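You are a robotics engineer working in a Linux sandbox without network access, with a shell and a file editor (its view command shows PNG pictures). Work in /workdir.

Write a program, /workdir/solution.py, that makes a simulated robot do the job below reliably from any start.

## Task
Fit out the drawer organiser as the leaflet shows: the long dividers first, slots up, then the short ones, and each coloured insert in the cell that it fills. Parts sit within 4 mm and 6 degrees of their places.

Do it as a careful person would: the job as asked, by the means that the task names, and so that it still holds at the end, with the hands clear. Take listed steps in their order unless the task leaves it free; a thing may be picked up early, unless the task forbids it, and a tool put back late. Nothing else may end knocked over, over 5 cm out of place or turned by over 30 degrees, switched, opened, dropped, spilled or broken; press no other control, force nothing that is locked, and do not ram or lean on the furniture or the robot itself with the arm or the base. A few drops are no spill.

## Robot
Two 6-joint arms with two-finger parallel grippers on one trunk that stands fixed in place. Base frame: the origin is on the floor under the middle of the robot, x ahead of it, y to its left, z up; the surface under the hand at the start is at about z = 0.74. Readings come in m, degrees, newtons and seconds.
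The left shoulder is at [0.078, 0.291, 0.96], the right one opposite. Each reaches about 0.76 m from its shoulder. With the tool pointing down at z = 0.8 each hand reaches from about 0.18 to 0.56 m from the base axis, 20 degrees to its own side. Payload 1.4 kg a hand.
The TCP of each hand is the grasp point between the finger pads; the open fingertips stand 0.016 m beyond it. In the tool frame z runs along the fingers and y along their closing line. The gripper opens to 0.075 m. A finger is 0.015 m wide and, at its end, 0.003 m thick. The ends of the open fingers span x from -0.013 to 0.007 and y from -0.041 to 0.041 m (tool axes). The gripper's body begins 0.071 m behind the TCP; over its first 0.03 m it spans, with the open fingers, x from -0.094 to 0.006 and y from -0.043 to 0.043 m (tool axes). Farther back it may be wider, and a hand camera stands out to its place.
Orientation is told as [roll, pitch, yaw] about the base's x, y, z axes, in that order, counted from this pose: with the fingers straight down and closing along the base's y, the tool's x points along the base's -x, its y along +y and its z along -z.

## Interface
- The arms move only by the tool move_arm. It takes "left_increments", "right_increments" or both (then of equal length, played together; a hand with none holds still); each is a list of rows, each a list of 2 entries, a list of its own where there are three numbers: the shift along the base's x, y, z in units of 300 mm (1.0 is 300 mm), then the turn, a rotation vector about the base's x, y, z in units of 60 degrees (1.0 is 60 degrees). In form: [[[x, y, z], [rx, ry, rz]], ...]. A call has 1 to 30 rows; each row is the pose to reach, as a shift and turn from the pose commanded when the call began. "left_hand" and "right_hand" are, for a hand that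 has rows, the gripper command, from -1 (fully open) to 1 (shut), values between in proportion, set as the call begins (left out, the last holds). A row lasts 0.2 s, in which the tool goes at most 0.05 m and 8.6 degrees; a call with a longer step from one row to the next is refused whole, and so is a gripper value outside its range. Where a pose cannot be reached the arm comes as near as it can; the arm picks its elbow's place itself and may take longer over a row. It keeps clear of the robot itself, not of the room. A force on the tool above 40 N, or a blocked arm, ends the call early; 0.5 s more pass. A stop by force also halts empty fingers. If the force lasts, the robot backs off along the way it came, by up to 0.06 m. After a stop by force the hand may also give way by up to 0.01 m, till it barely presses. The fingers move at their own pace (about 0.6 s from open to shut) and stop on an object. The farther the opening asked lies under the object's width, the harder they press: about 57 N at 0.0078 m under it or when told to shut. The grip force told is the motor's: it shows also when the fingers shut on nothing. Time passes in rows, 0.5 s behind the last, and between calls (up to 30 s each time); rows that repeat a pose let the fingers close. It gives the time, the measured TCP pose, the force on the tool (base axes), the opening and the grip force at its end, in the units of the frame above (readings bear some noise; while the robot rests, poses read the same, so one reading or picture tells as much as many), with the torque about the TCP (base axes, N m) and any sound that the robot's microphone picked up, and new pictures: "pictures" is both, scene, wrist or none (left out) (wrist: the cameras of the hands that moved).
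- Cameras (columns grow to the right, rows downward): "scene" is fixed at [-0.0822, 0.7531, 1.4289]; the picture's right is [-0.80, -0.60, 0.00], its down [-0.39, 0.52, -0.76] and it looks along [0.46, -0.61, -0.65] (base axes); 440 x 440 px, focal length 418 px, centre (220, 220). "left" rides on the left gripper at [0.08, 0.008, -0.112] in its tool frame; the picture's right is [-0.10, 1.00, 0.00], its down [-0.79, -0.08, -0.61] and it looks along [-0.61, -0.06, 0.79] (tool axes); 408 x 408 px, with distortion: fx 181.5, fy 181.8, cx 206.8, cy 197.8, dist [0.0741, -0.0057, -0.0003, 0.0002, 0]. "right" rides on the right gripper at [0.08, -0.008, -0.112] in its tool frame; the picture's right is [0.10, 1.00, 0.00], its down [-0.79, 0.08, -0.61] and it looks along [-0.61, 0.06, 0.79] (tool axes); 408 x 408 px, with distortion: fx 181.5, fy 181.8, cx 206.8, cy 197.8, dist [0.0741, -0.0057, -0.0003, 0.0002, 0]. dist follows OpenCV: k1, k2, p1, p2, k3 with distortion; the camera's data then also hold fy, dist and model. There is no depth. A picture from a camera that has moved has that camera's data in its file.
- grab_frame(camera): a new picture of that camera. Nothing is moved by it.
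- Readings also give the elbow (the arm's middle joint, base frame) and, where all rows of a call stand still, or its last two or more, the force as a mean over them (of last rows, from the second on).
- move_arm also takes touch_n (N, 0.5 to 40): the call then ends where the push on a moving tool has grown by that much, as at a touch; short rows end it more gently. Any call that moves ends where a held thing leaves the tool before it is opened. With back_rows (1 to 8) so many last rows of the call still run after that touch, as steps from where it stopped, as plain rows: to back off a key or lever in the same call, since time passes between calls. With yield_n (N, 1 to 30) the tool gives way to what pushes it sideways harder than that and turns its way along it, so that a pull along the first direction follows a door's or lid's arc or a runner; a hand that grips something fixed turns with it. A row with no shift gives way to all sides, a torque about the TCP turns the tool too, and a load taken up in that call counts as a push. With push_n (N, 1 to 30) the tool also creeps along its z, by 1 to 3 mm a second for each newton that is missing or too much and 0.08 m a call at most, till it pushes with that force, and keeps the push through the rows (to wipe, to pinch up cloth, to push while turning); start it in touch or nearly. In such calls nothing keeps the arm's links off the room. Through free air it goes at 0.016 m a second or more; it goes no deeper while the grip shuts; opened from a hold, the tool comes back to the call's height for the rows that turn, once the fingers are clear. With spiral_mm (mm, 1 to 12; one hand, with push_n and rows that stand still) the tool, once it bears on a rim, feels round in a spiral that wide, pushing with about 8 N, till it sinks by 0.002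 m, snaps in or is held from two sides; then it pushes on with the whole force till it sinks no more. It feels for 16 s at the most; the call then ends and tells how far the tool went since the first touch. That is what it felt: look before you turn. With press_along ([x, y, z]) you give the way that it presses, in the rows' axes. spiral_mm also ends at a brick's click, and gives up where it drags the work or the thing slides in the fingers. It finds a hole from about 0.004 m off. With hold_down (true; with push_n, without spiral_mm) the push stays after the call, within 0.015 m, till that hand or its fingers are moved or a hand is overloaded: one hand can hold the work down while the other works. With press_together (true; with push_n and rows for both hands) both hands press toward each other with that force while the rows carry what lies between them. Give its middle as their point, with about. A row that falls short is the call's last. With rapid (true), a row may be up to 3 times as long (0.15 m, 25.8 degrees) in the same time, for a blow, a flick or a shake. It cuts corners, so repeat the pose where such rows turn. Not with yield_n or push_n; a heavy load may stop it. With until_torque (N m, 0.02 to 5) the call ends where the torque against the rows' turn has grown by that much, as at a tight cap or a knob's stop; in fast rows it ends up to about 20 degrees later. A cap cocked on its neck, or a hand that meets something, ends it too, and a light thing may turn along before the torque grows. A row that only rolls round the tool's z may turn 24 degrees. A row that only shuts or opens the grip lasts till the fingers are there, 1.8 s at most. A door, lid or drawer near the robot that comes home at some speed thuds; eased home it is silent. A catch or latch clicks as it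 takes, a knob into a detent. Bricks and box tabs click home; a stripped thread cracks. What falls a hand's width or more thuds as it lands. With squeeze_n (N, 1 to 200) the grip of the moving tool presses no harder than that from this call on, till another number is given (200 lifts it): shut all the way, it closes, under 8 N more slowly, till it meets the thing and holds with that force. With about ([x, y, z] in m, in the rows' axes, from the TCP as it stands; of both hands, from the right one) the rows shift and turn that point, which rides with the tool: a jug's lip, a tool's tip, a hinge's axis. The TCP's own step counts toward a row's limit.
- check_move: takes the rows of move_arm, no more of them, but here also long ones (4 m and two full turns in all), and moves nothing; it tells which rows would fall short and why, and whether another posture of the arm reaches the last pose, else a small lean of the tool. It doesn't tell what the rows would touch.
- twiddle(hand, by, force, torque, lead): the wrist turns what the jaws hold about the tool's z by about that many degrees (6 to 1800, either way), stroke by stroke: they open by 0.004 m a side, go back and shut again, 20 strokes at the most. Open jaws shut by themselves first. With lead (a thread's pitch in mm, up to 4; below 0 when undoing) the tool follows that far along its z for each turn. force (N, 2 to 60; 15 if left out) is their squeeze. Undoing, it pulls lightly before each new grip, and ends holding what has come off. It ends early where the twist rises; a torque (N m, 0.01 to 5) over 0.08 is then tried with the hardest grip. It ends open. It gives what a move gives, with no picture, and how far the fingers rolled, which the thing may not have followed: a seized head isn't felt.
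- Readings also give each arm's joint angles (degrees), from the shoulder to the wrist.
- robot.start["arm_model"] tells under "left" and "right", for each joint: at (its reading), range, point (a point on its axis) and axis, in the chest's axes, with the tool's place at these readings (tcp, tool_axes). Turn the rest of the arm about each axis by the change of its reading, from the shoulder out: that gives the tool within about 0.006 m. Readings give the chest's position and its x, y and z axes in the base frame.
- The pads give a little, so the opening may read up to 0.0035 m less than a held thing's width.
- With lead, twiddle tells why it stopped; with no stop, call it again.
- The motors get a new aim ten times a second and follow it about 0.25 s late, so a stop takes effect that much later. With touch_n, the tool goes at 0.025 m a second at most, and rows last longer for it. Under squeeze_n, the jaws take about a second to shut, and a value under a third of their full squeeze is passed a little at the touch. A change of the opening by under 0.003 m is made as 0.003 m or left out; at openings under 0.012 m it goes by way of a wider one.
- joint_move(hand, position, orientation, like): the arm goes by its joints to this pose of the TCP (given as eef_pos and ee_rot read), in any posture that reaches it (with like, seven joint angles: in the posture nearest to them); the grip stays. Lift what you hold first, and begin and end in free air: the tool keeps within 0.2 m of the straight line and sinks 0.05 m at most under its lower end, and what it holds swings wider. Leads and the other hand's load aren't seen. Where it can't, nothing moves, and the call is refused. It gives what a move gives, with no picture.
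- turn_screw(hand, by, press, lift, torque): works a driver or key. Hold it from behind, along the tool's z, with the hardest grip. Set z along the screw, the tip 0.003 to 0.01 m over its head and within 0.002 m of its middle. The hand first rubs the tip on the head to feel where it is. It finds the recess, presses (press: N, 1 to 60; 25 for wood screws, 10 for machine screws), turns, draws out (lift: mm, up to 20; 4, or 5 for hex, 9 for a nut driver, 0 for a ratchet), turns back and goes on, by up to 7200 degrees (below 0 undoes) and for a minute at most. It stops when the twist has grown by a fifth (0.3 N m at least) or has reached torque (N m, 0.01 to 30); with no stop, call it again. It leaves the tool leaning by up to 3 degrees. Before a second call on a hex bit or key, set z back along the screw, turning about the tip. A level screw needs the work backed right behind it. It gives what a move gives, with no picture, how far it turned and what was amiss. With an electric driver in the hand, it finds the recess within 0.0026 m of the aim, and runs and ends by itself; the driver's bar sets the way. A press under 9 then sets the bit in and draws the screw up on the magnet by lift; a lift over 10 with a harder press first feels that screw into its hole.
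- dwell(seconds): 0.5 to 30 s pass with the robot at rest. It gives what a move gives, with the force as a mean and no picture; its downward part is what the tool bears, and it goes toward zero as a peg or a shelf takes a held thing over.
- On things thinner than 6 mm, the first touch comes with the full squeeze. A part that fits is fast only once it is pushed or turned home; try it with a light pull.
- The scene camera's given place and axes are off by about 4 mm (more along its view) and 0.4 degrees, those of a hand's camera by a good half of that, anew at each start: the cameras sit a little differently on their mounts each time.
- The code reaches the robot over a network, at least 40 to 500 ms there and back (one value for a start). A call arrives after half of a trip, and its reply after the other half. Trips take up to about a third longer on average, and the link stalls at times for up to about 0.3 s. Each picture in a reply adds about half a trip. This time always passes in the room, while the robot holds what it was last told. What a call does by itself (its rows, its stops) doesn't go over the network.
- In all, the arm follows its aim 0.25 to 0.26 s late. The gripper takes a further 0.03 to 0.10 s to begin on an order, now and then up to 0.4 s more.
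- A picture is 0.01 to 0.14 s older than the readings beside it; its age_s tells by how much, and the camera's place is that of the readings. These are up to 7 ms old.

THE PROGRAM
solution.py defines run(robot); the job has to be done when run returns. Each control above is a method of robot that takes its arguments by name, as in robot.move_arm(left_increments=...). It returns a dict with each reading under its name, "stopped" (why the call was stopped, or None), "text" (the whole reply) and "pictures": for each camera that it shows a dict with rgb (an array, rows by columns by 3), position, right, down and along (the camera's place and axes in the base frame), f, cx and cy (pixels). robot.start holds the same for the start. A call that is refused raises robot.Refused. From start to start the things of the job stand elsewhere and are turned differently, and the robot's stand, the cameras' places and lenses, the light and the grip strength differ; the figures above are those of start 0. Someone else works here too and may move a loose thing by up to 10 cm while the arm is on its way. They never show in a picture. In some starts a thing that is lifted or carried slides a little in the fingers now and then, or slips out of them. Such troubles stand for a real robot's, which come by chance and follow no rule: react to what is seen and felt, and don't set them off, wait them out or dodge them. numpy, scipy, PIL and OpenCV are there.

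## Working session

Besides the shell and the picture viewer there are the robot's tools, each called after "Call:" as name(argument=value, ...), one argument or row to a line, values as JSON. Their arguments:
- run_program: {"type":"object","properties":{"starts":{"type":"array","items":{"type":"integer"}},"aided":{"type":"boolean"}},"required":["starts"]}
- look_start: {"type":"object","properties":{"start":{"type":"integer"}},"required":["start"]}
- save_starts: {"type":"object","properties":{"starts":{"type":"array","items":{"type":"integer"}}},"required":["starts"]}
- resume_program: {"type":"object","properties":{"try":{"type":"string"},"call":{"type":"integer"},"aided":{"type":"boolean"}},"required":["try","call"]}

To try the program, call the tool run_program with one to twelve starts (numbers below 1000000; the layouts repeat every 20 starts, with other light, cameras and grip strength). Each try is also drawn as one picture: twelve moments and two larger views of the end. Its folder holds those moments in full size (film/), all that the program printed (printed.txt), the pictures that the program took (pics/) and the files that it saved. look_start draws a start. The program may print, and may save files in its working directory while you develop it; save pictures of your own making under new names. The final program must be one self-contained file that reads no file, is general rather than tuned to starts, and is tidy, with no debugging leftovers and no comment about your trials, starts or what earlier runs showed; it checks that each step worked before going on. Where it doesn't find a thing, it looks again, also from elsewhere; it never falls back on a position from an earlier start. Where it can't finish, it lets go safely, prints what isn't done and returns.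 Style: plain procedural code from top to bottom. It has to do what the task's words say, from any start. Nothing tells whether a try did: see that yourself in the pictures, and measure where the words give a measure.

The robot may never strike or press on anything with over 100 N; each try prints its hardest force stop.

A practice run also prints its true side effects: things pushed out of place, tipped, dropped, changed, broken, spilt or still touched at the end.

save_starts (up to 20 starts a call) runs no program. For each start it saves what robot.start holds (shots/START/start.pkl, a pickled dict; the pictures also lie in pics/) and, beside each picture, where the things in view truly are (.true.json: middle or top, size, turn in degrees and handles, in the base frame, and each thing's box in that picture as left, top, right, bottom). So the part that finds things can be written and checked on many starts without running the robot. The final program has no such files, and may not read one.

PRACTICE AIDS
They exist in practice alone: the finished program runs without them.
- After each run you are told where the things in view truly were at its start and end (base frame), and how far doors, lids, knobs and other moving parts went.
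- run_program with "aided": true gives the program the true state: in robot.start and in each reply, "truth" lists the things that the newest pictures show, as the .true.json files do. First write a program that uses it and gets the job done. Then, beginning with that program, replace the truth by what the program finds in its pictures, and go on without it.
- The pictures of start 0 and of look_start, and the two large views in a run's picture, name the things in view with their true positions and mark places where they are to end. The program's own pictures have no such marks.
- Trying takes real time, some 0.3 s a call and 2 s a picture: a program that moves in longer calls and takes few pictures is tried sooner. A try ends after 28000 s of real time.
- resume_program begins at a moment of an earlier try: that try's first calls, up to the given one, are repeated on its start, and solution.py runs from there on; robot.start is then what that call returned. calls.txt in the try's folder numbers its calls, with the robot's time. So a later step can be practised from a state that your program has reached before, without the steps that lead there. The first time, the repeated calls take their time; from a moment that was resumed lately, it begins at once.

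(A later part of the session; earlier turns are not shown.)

```bash
cd /workdir; awk '$1>=201 && $1<=222' runs/011_start3/log.txt | cut -c1-130; tail -1 runs/011_start3/log.txt; awk '$1>=274 && $1<=282' runs/011_start3/log.txt | cut -c1-130
```

```text
201 snap 67 left t=270 cam [42.1 25.8 99.2]
201     learn case q0.68 n914 s2 [-0.3 -0.3 -0.3 | -0.09 0.03 0.06]
201     learn short4 q0.73 n105 s19 [0.5 3.2 -3.0 | 0.87 -1.58 -1.97]
201 LOWER short4 right -30,-2,16/2:-30 [56.  0.]
204 snap 68 left t=278 cam [ 48.9  14.4 100.2]
204     learn case q0.74 n527 s4 [1.0 -1.2 -0.0 | -0.11 -0.06 -0.10]
204     learn short4 q0.68 n204 s16 [0.1 -2.1 2.3 | -0.58 2.66 1.20]
204     votes short4 50.2 -0
205 snap 69 right t=278 cam [26.1 -9.1 92.1]
205     learn case q0.71 n895 s13 [1.8 1.1 -0.5 | 0.02 -0.11 -0.21]
205     learn rack q0.54 n24 s0 [-0.0 -0.0 -0.0 | -0.00 0.00 0.00]
205     learn short4 q0.50 n76 s5 [-1.8 0.0 0.7 | -0.18 -0.82 1.11]
207   settled right 0.7 bias [ 0.15 -0.03 -0.24 -0.22  0.3   0.09]
208 snap 70 left t=281 cam [ 49.   14.5 100.3]
208     learn case q0.73 n558 s1 [-0.0 -0.0 -0.0 | -0.01 0.01 0.01]
208     learn short4 q0.81 n204 s1 [0.6 0.2 -0.9 | -0.01 0.19 -0.06]
209 snap 71 right t=281 cam [26.  -8.2 88.9]
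209     learn case q0.67 n821 s13 [-0.6 0.9 0.6 | 0.11 0.14 -0.06]
209     learn rack q0.57 n9 s0 [-0.0 -0.0 -0.0 | -0.00 0.00 0.00]
209     learn short4 q0.52 n76 s0 [-0.0 0.0 0.0 | -0.02 -0.01 0.03]
211   settled right 0.9 bias [ 0.2  -0.23 -0.26 -0.14  0.39  0.09]
212 snap 72 left t=284 cam [ 49.   14.5 100.3]
212     learn case q0.71 n561 s1 [-0.0 -0.0 -0.0 | -0.01 0.01 0.00]
212     learn short4 q0.82 n204 s1 [-0.2 0.5 0.1 | 0.02 0.04 0.06]
213 snap 73 right t=284 cam [25.9 -8.2 89. ]
213     learn case q0.68 n826 s6 [-0.4 0.5 0.3 | 0.06 0.09 -0.02]
213     learn rack q0.58 n11 s0 [-0.0 -0.0 -0.0 | -0.00 0.00 0.00]
213     learn short4 q0.54 n76 s0 [-0.0 0.0 0.0 | -0.01 -0.00 0.01]
214   push feet [ 2.   3.  47.4] [ 2.   3.7 50.3] F [-0.3, 0.8, 9.0] lead [ 0.1   1.63  0.99 -1.91  0.44 -0.19]
215   push feet [ 2.4  2.7 46.9] [ 2.3  3.7 50.6] F [-1.5, 0.2, 12.5] lead [-0.27  2.44  1.36 -2.92 -0.41 -0.08]
216   push feet [ 2.7  2.3 46.4] [ 2.6  3.9 50.5] F [-4.3, -1.8, 16.8] lead [-0.24  3.56  1.81 -4.33 -0.36  0.68]
219 snap 74 left t=294 cam [ 20.3  11.2 100.3]
219     learn case q0.69 n926 s3 [-0.5 0.2 -0.1 | 0.05 0.11 0.01]
219     learn rack q0.73 n101 s0 [-0.1 -0.1 -0.1 | -0.01 0.01 -0.00]
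219     learn short4 q0.77 n192 s0 [-0.4 0.1 0.7 | 0.01 0.49 0.00]
219     votes short4 69.3 -2
220 snap 75 right t=294 cam [25.9 -8.1 89.6]
220     learn case q0.69 n844 s2 [0.0 0.3 -0.4 | -0.00 -0.01 0.03]
220     learn rack q0.51 n14 s0 [-0.1 0.0 -0.0 | -0.00 0.01 0.01]
220     learn short4 q0.55 n76 s0 [-0.0 -0.0 -0.0 | -0.05 0.01 -0.02]
222   settled right 1.1 bias [ 0.2  -0.44 -0.03 -0.12  0.42  0.2 ]
287 real time 392 cpu 53
275 snap 90 left t=350 cam [53.3 13.  91.7]
275     learn case q0.75 n491 s0 [0.6 -0.8 -0.2 | 0.01 0.02 -0.08]
275     learn short4 q0.73 n203 s2 [-0.9 -0.9 0.3 | -0.11 0.91 -0.15]
275     votes short4 130.9 -2
276 snap 91 right t=350 cam [25.8 -8.1 89.2]
276     learn case q0.68 n837 s3 [-0.4 0.5 -0.4 | -0.03 0.02 0.08]
276     learn rack q0.73 n12 s0 [-0.2 0.0 -0.0 | -0.01 0.01 0.01]
276     learn short4 q0.50 n74 s0 [-0.1 -0.1 -0.0 | -0.00 -0.02 0.03]
279   settled right 0.6 bias [ 0.05 -0.11 -0.28 -0.36  0.27  0.04]
280 snap 92 left t=354 cam [53.3 13.  91.7]
280     learn case q0.69 n463 s1 [-0.1 0.0 0.0 | 0.01 0.02 -0.00]
280     learn short4 q0.70 n201 s1 [-0.3 0.4 -0.0 | 0.00 0.02 0.05]
281 snap 93 right t=354 cam [25.6 -8.2 88.3]
281     learn case q0.70 n816 s2 [-0.4 0.1 0.1 | 0.01 0.05 0.05]
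281     learn rack q0.68 n8 s0 [-0.1 0.0 -0.0 | -0.00 0.00 0.01]
281     learn short4 q0.48 n74 s0 [0.0 0.0 0.0 | -0.01 -0.01 0.02]
282   push feet [ 2.1 -0.1 43.9] [ 2.   0.5 48.4] F [-3.1, -0.5, 6.3] lead [ 0.06  1.73  0.05 -1.01 -0.07  0.59]
```

```bash
cd /workdir && wc -l src/*.py && cat src/a_base.py
```

```text
  207 src/a_base.py
  133 src/b_shapes.py
  126 src/c_state.py
  212 src/d_vision.py
  105 src/e_body.py
   96 src/f_motion.py
  202 src/g_find.py
  123 src/h_plan.py
  196 src/i_work.py
 1400 total
"""Fit out the drawer organiser: long dividers, short dividers, then the coloured inserts.

The hand cameras see everything. Edge models of the parts are matched to each picture, and one
Kalman filter keeps the poses of the parts, the grips and the errors of both arms up to date.
Lengths are in metres, angles in degrees, poses are 4 x 4 matrices in the base frame.
"""
from types import SimpleNamespace

import cv2
import numpy as np
from scipy.ndimage import gaussian_filter1d, maximum_filter1d
from scipy.optimize import linear_sum_assignment
from scipy.spatial.transform import Rotation

HANDS = ("left", "right")
OTHER = {"left": "right", "right": "left"}
SIDE = {"left": 1, "right": -1}
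TABLE = 0.74


class Trouble(Exception):
    """A step did not work."""


# ---------------------------------------------------------------- poses

def shift(x=0.0, y=0.0, z=0.0):
    x, y, z = np.broadcast_arrays(x, y, z)
    pose = np.tile(np.eye(4), x.shape + (1, 1))
    pose[..., 0, 3], pose[..., 1, 3], pose[..., 2, 3] = x, y, z
    return pose


def turn(axis, degrees):
    angle = np.radians(degrees)
    i, j = {"x": (1, 2), "y": (2, 0), "z": (0, 1)}[axis]
    pose = np.tile(np.eye(4), np.shape(angle) + (1, 1))
    pose[..., i, i] = pose[..., j, j] = np.cos(angle)
    pose[..., j, i] = np.sin(angle)
    pose[..., i, j] = -np.sin(angle)
    return pose


def invert(pose):
    back = np.array(pose)
    back[..., :3, :3] = np.swapaxes(pose[..., :3, :3], -1, -2)
    back[..., :3, 3:] = -back[..., :3, :3] @ pose[..., :3, 3:]
    return back


def from_twist(twist):
    """The pose for a shift and a rotation vector (radians)."""
    twist = np.asarray(twist, float)
    pose = shift(twist[..., 0], twist[..., 1], twist[..., 2])
    matrices = Rotation.from_rotvec(twist[..., 3:].reshape(-1, 3)).as_matrix()
    pose[..., :3, :3] = matrices.reshape(twist.shape[:-1] + (3, 3))
    return pose


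def to_twist(pose):
    vectors = Rotation.from_matrix(pose[..., :3, :3].reshape(-1, 3, 3)).as_rotvec()
    return np.concatenate([pose[..., :3, 3], vectors.reshape(pose.shape[:-2] + (3,))], -1)


def carry(pose, points):
    return np.asarray(points) @ np.swapaxes(pose[..., :3, :3], -1, -2) + pose[..., None, :3, 3]


def heading(pose):
    return np.degrees(np.arctan2(pose[..., 1, 0], pose[..., 0, 0]))


def lean(pose):
    return np.degrees(np.arccos(np.clip(pose[..., 2, 2], -1, 1)))


def length(vectors):
    return np.linalg.norm(vectors, axis=-1)


def spread(mm, degrees):
    """Standard deviations of a twist."""
    return np.r_[np.broadcast_to(mm, 3) / 1000, np.radians(np.broadcast_to(degrees, 3))]


# ---------------------------------------------------------------- the arms

DOWN = turn("y", 180)
LOWEST = np.array([-148, -88, 28, -88, 2, -118])
HIGHEST = np.array([173, 118, 175, 88, 178, 118])
HOME = np.array([0, 2, 105, 62, 90, 0])
UPPER_ARM, FOREARM, FOREARM_ANGLE = 0.264, 0.25224, 13.761
LINK_MASSES = ((1, 1.47), (2, 0.98), (3, 0.47), (4, 0.4), (5, 0.7))
DEAD_BAND = np.array([0.13, 0.65, 0.42, 0.45, 0.35, 0.24])
BACKLASH = np.array([0.16, 0.03, 0.03, 0.04, 0.07, 0.06])

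# What is unknown about an arm: zero of each joint, shift and tilt of its foot, seat of its camera,
# sag of four joints for each N m, and what is left over in each joint at the present posture.
ZERO, FOOT, SEAT, SAG, REST = slice(0, 6), slice(6, 11), slice(11, 17), slice(17, 21), slice(21, 27)
ARM_GUESS = np.r_[np.zeros(10), -1.0, np.zeros(6), 0.02, 0.04, 0.55, 0.5, np.zeros(6)]
ARM_SPREAD = np.r_[1.5, 1.2, 1.2, 2.0, 2.5, 2.5, [0.0025] * 3, 0.5, 0.5,
                   spread([1.5, 1.5, 3], 0.3), 0.05, 0.08, 0.15, 0.25, [0.07] * 6]


def shoulder(hand):
    return np.array([0.06, 0.3 * SIDE[hand], 0.96])


def links(hand, q):
    """The frames at the six joints and at the TCP."""
    side = SIDE[hand]
    frames = [shift(*shoulder(hand)) @ turn("z", -side * q[..., 0])]
    frames.append(frames[-1] @ shift(0.02) @ turn("y", q[..., 1]))
    frames.append(frames[-1] @ shift(z=UPPER_ARM) @ turn("y", q[..., 2] - 90))
    frames.append(frames[-1] @ shift(0.245, 0, 0.06) @ turn("y", q[..., 3] - 90))
    frames.append(frames[-1] @ shift(z=-0.074) @ turn("x", side * (q[..., 4] - 90)))
    frames.append(frames[-1] @ turn("z", side * q[..., 5]))
    frames.append(frames[-1] @ shift(-0.044, 0, -0.1663) @ DOWN)
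    return frames


def tool_pose(hand, q):
    return links(hand, q)[-1]


def joints_for(hand, pose):
    """Joint angles for tool poses; NaN where they are too far away."""
    side = SIDE[hand]
    wrist = pose[..., :3, 3] - 0.044 * pose[..., :3, 0] - 0.1663 * pose[..., :3, 2] - shoulder(hand)
    bearing = np.degrees(np.arctan2(wrist[..., 1], wrist[..., 0]))
    local = turn("z", -bearing) @ pose
    pitch = np.arctan2(-local[..., 0, 2], -local[..., 2, 2])
    out = length(wrist[..., :2]) - 0.02 + 0.074 * np.sin(pitch)
    up = wrist[..., 2] + 0.074 * np.cos(pitch)
    span = np.hypot(out, up)
    with np.errstate(invalid="ignore"):
        inner = np.arccos((UPPER_ARM ** 2 + span ** 2 - FOREARM ** 2) / (2 * UPPER_ARM * span))
        elbow = np.arccos((UPPER_ARM ** 2 + FOREARM ** 2 - span ** 2) / (2 * UPPER_ARM * FOREARM))
    q2 = 90 - np.degrees(np.arctan2(up, out) + inner)
    q3 = 180 + FOREARM_ANGLE - np.degrees(elbow)
    left_over = turn("y", -np.degrees(pitch)) @ local @ DOWN
    q5 = np.degrees(np.arctan2(-left_over[..., 1, 2], left_over[..., 2, 2]))
    q6 = np.degrees(np.arctan2(-left_over[..., 0, 1], left_over[..., 0, 0]))
    return np.stack([-side * bearing, q2, q3, np.degrees(pitch) - q2 - q3 + 180, 90 + side * q5, side * q6], -1)


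def room_in_joints(q):
    """How many degrees the joint nearest to its end has left."""
    return np.nan_to_num(np.minimum(q - LOWEST, HIGHEST - q).min(-1), nan=-90.0)


def gravity_torques(hand, q):
    """The weight's torque on the second to fifth joint."""
    frames = links(hand, q)
    at = [frame[..., :3, 3] for frame in frames]
    centres = {j: (at[j] + at[j + 1]) / 2 for j in (1, 2, 3)}
    centres[4], centres[5] = at[4], at[5] - 0.07 * frames[5][..., :3, 2]
    torques = []
    for j in range(1, 5):
        axis = frames[j][..., :3, 1] if j < 4 else SIDE[hand] * frames[j][..., :3, 0]
        moment = sum(mass * (centres[k] - at[j]) for k, mass in LINK_MASSES if k >= j)
        torques.append((np.cross(moment, [0, 0, -9.81]) * axis).sum(-1))
    return np.stack(torques, -1)


def joint_errors(hand, q, errors):
    total = errors[..., ZERO] + errors[..., REST] + 0 * q
    total[..., 1:5] += errors[..., SAG] * gravity_torques(hand, q)
    return total


def foot_error(hand, errors):
    foot = np.moveaxis(errors[..., FOOT], -1, 0)
    at = shift(*shoulder(hand))
    return at @ shift(*foot[:3]) @ turn("x", foot[3]) @ turn("y", foot[4]) @ invert(at)


def true_pose(hand, q, errors):
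    """Where the tool truly is when the motors stand at q."""
    return foot_error(hand, errors) @ tool_pose(hand, q + joint_errors(hand, q, errors))


def motors_for(hand, pose, errors):
    """Where the motors have to stand for the tool to be truly at this pose."""
    q = joints_for(hand, invert(foot_error(hand, errors)) @ pose)
    return q - joint_errors(hand, q, errors)


def reading_pose(reply, hand):
    pose = shift(*reply[hand + "_eef_pos"])
    pose[:3, :3] = Rotation.from_euler("xyz", reply[hand + "_ee_rot"], degrees=True).as_matrix()
    return pose @ DOWN


def joints_of(reply, hand):
    """The pose is read more finely than the joints; near a straight elbow the joints' own readings are better."""
    told, q = np.delete(reply[hand + "_joint angles"], 2), joints_for(hand, reading_pose(reply, hand))
    return q if np.abs(q - told).max() < 0.25 else told


def picture_pose(picture):
    pose = shift(*picture["position"])
    u, _, v = np.linalg.svd(np.array([picture["right"], picture["down"], picture["along"]]).T)
    pose[:3, :3] = u @ v
    return pose
```

```bash
cd /workdir && cat src/b_shapes.py src/c_state.py
```

```text
# ---------------------------------------------------------------- the parts (sizes in mm)

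CASE = dict(outer=(165, 120), inner=(155, 110), top=58, floor=8, feet=1.7, groove=3.35, mouth=5.3, lead=5, depth=4)
SHORT_PLACES = (-100, -29, 56)
LONG_PLACES = (-56, 19)
DIVIDER = dict(long=158, short=113, height=25, thickness=3, slot=3.35, mouth=5.3, lead=5, bottom=0, corner=2)
RACK = dict(half=(165, 120), top=9, clip_in=28, clip_length=10, clip_gap=4, clip_width=6, clip_top=25)
RACK_ROWS = (("long", 96), ("long", 48), ("short", 0), ("short", -48), ("short", -96))
INSERT = dict(height=34, wall=2.6, round=3, taper=2.2, lead=4)
INSERTS = {"red": ((24.5, 42.5), (-129, 66)), "blue": ((31, 24), (-64.5, -84.5)),
           "yellow": ((38, 33), (13.5, -18.5)), "green": ((46.5, 24), (107, -84.5))}
CORNERS = np.array([(-1, -1), (1, -1), (1, 1), (-1, 1)])


def make_shape(edges, boxes, hull, colour):
    """Weighted points along the edges, the boxes that hide them, and fewer boxes to keep clear of."""
    ends = np.array([edge[:2] for edge in edges], float) / 1000
    along = ends[:, 1] - ends[:, 0]
    counts = np.maximum(1, np.round(length(along) / 0.004)).astype(int)
    index = np.repeat(np.arange(len(edges)), counts)
    part = np.concatenate([(np.arange(n) + 0.5) / n for n in counts])
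    boxes, hull = (np.sort(np.array(some, float), 1) / 1000 for some in (boxes, hull))
    bounds = np.array([boxes[:, 0].min(0), boxes[:, 1].max(0)])
    ticks = [np.linspace(low + 0.003, high - 0.003, 1 + round((high - low) / 0.025)) for low, high in bounds.T]
    return SimpleNamespace(points=ends[index, 0] + part[:, None] * along[index], edge=index, colour=colour,
                           tangents=(along / length(along)[:, None])[index], boxes=boxes, hull=hull, bounds=bounds,
                           weights=np.array([edge[2] for edge in edges])[index],
                           skin=np.stack(np.meshgrid(*ticks), -1).reshape(-1, 3))


def outline(half, z, weight, trim=0):
    """The four sides of a level rectangle."""
    edges = []
    for a, b in zip(CORNERS, np.roll(CORNERS, -1, 0)):
        cut = trim * (b - a) / 2
        edges.append(((*(a * half + cut), z), (*(b * half - cut), z), weight))
    return edges


def uprights(half, low, high, weight):
    return [((*corner, low), (*corner, high), weight) for corner in CORNERS * half]


def case_shape():
    c = SimpleNamespace(**CASE)
    edges = (outline(c.outer, c.top, 1) + outline(c.outer, c.feet, 0.5) + uprights(c.outer, c.feet, c.top, 1)
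             + uprights(c.inner, c.floor, c.top, 0.3))
    boxes = [((-c.outer[0], -c.outer[1], c.feet), (*c.outer, c.floor))]
    hull = list(boxes)
    for axis, grooves in ((0, SHORT_PLACES), (1, LONG_PLACES)):
        face, back, neck = c.inner[1 - axis], c.outer[1 - axis], c.top - c.lead
        for side in (-1, 1):
            def at(along, across, z):
                return (along, side * across, z) if axis == 0 else (side * across, along, z)
            boxes.append((at(-c.outer[axis], face + c.depth, c.feet), at(c.outer[axis], back, c.top)))
            hull.append((at(-c.outer[axis], face, c.feet), at(c.outer[axis], back, c.top)))
            stops = (-c.inner[axis], *grooves, c.inner[axis])
            for a, b in zip(stops, stops[1:]):
                narrow = (a + c.groove * (a in grooves), b - c.groove * (b in grooves))
                wide = (a + c.mouth * (a in grooves), b - c.mouth * (b in grooves))
                boxes.append((at(narrow[0], face, c.feet), at(narrow[1], back, neck)))
                boxes.append((at(wide[0], face, c.feet), at(wide[1], back, c.top)))
                edges.append((at(wide[0], face, c.top), at(wide[1], face, c.top), 0.7))
                edges.append((at(narrow[0], face, c.floor), at(narrow[1], face, c.floor), 0.2))
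            for middle in grooves:
                for lip in (-1, 1):
                    flank, mouth = middle + lip * c.groove, middle + lip * c.mouth
                    edges.append((at(flank, face, c.floor), at(flank, face, neck), 0.8))
                    edges.append((at(flank, face + c.depth, c.floor), at(flank, face + c.depth, neck), 0.3))
                    edges.append((at(mouth, face, c.top), at(mouth, face + c.depth, c.top), 0.3))
    return make_shape(edges, boxes, hull, "wood")


def divider_shape(kind):
    d = SimpleNamespace(**DIVIDER)
    half, top = DIVIDER[kind], d.height
    slots, up = (SHORT_PLACES, 1) if kind == "long" else (LONG_PLACES, -1)
    path = [(half - d.corner, top), (half, top - d.corner), (half, d.corner - top), (half - d.corner, -top)]
    path += [(-x, z) for x, z in path[::-1]]
    for middle in slots:
        flank = [(d.mouth, top), (d.slot, top - d.lead), (d.slot, d.bottom)]
        path += [(middle - x, z) for x, z in flank] + [(middle + x, z) for x, z in flank[::-1]]
    edges = []
    for (xa, za), (xb, zb) in zip(path, path[1:] + path[:1]):
        weight = 1 if np.hypot(xb - xa, zb - za) > 10 else 0.3
        edges += [((xa, y, up * za), (xb, y, up * zb), weight) for y in (-d.thickness, d.thickness)]
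        edges.append(((xa, -d.thickness, up * za), (xa, d.thickness, up * za), 0.3))
    boxes = [((-half, -d.thickness, up * (d.corner - top)), (half, d.thickness, up * d.bottom)),
             ((d.corner - half, -d.thickness, -up * top), (half - d.corner, d.thickness, up * d.bottom))]
    stops = (-half, *slots, half)
    for a, b in zip(stops, stops[1:]):
        for in_slot, at_end, z in ((d.slot, 0, top - d.lead), (d.mouth, d.corner, top)):
            boxes.append(((a + (in_slot if a in slots else at_end), -d.thickness, 0),
                          (b - (in_slot if b in slots else at_end), d.thickness, up * z)))
    return make_shape(edges, boxes, [((-half, -d.thickness, -top), (half, d.thickness, top))], "wood")


def rack_shape():
    r = SimpleNamespace(**RACK)
    edges = outline(r.half, r.top, 1) + outline(r.half, 0, 0.5) + uprights(r.half, 0, r.top, 0.5)
    boxes = [((-r.half[0], -r.half[1], 0), (*r.half, r.top))]
    for kind, y in RACK_ROWS:
        for end, side in CORNERS:
            x = end * (DIVIDER[kind] - r.clip_in)
            boxes.append(((x - r.clip_length, y + side * r.clip_gap, r.top),
                          (x + r.clip_length, y + side * (r.clip_gap + r.clip_width), r.clip_top)))
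    return make_shape(edges, boxes, boxes[:1], "wood")


def insert_shape(colour):
    i = SimpleNamespace(**INSERT)
    outer = np.array(INSERTS[colour][0])
    inner = outer - i.wall
    edges = (outline(outer, i.height, 1, i.round) + outline(inner, i.height, 0.7, i.round - 1)
             + outline(outer - i.taper, -i.height, 0.7, i.round)
             + uprights(outer - 0.3 * i.round, i.lead - i.height, i.height, 0.5))
    square, waist = outer - 0.3 * i.round, i.lead - i.height
    boxes = [((*(i.taper - square), -i.height), (*(square - i.taper), waist))]
    for side in (-1, 1):
        boxes.append(((side * inner[0], -square[1], waist), (side * square[0], square[1], i.height)))
        boxes.append(((-square[0], side * inner[1], waist), (square[0], side * square[1], i.height)))
    return make_shape(edges, boxes, boxes, colour)


def seat(kind, place=None):
    """The pose of a part in the case."""
    if kind == "long":
        return shift(0, place / 1000, (CASE["floor"] + DIVIDER["height"]) / 1000)
    if kind == "short":
        return shift(place / 1000, 0, (CASE["floor"] + DIVIDER["height"]) / 1000) @ turn("z", 90)
    return shift(*np.array([*INSERTS[kind][1], CASE["floor"] + INSERT["height"]]) / 1000)


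# ---------------------------------------------------------------- what is known

TABLE_TOP = ((0.1, -1.0, 0.5), (1.2, 1.0, TABLE))
SLAB = ((-0.2, -0.45, 0.8), (0.145, 0.45, 0.897))
LEAFLET = ((0, -0.26, 0), (0.2, 0.26, 0.33))
MAST = ((-0.07, -0.04, 0.8), (0.02, 0.04, 1.6))


def new_world(robot):
    w = SimpleNamespace(robot=robot, reply=robot.start, things=[], arms={}, tables={}, random=np.random.default_rng(0),
                        mean=np.tile(ARM_GUESS, 2), cov=np.diag(np.tile(ARM_SPREAD, 2) ** 2),
                        furniture=[(np.eye(4), np.array([box])) for box in (TABLE_TOP, SLAB, MAST)])
    for i, hand in enumerate(HANDS):
        pose = reading_pose(robot.start, hand)
        q = joints_for(hand, pose)
        w.arms[hand] = SimpleNamespace(
            q=q, slack=np.zeros(6), aim=q.copy(), bias=np.zeros(6), visited=[],
            opening=robot.start[hand + "_opening"], lens=robot.start["pictures"][hand],
            mount=invert(pose) @ picture_pose(robot.start["pictures"][hand]),
            slot=slice(i * len(ARM_GUESS), (i + 1) * len(ARM_GUESS)))
    w.case, w.rack = add_thing(w, "case", case_shape()), add_thing(w, "rack", rack_shape())
    w.dividers = [add_thing(w, kind, divider_shape(kind)) for kind, _ in RACK_ROWS]
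    w.inserts = [add_thing(w, colour, insert_shape(colour)) for colour in INSERTS]
    for divider, (_, y) in zip(w.dividers, RACK_ROWS):
        pose = shift(0, y / 1000, (RACK["top"] + DIVIDER["height"]) / 1000)
        put(w, divider, pose, doubt_about(spread([1, 0.5, 0.1], [1, 0.05, 0.2])), w.rack)
    return w


def add_thing(w, name, shape):
    """A thing's pose counts from its parent: the base (None), a hand or another thing."""
    thing = SimpleNamespace(name=name, shape=shape, pose=None, parent=None, votes=0,
                            slot=slice(len(w.mean), len(w.mean) + 6))
    w.mean = np.r_[w.mean, np.zeros(6)]
    w.cov = np.pad(w.cov, (0, 6))
    w.things.append(thing)
    return thing


def doubt_about(deviations, frame=np.eye(4)):
    """The covariance of a thing's twist, for deviations along and about the axes of a frame on it."""
    slopes = to_twist(frame @ from_twist(1e-5 * np.eye(6)) @ invert(frame)).T / 1e-5
    return slopes @ np.diag(deviations ** 2) @ slopes.T


def put(w, thing, pose, doubt, parent=None):
    """Forget what was known of a thing's pose."""
    thing.pose, thing.parent = pose, parent
    w.mean[thing.slot] = 0
    w.cov[thing.slot] = w.cov[:, thing.slot] = 0
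    w.cov[thing.slot, thing.slot] = doubt


def loosen(w, thing, doubt):
    w.cov[thing.slot, thing.slot] += doubt


def pose_of(w, what, state=None):
    """The best guess for a thing or for a hand's tool, or the poses for a stack of states."""
    state = w.mean if state is None else state
    if what is None:
        return np.eye(4)
    if isinstance(what, str):
        arm = w.arms[what]
        return true_pose(what, arm.q + arm.slack, state[..., arm.slot])
    return pose_of(w, what.parent, state) @ what.pose @ from_twist(state[..., what.slot])


def camera_pose(w, hand, state=None):
    state = w.mean if state is None else state
    arm = w.arms[hand]
    return pose_of(w, hand, state) @ arm.mount @ from_twist(state[..., arm.slot][..., SEAT])


def is_held(thing):
    return isinstance(thing.parent, str)


def is_found(thing):
    return thing.pose is not None and (thing.parent is None or is_held(thing) or is_found(thing.parent))


def within(w, thing, frame):
    return invert(pose_of(w, frame)) @ pose_of(w, thing)


def hand_down(w, thing, parent, doubt):
    """The thing stays where it is, but from now on it goes with another parent."""
    put(w, thing, within(w, thing, parent), doubt, parent)


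def children(w, parent):
    return [thing for thing in w.things if thing.parent is parent or is_held(thing) and thing.parent == parent]


def note_joints(w, hand, q):
    """The arm has moved: the part of its error that no model explains is drawn anew."""
    arm = w.arms[hand]
    keep = 0.45 * np.exp(-np.abs(q - arm.q).max() / 30)
    arm.q, arm.slack = q, -BACKLASH * np.tanh((arm.aim - q) / 0.15)
    rest = np.arange(len(w.mean))[arm.slot][REST]
    w.mean[rest] *= keep
    w.cov[rest] *= keep
    w.cov[:, rest] *= keep
    w.cov[rest, rest] += (1 - keep ** 2) * ARM_SPREAD[REST] ** 2


def sight(w, hand, thing):
    """The thing's pose from a camera, and how that pose turns on each number of the state."""
    states = w.mean + np.vstack([np.zeros(len(w.mean)), 1e-5 * np.eye(len(w.mean))])
    poses = invert(camera_pose(w, hand, states)) @ pose_of(w, thing, states)
    return poses[0], to_twist(invert(poses[0]) @ poses[1:]).T / 1e-5


def learn(w, hand, thing, match):
    """One iterated Kalman update with a thing's pose as a camera saw it."""
    before = w.mean.copy()
    for _ in range(3):
        pose, slopes = sight(w, hand, thing)
        step = to_twist(invert(pose) @ match.pose) + slopes @ (w.mean - before)
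        gain = w.cov @ slopes.T @ np.linalg.inv(np.eye(6) + match.information @ slopes @ w.cov @ slopes.T)
        w.mean = before + gain @ (match.information @ step + match.pull)
    w.cov -= gain @ match.information @ slopes @ w.cov
    w.cov = (w.cov + w.cov.T) / 2
```

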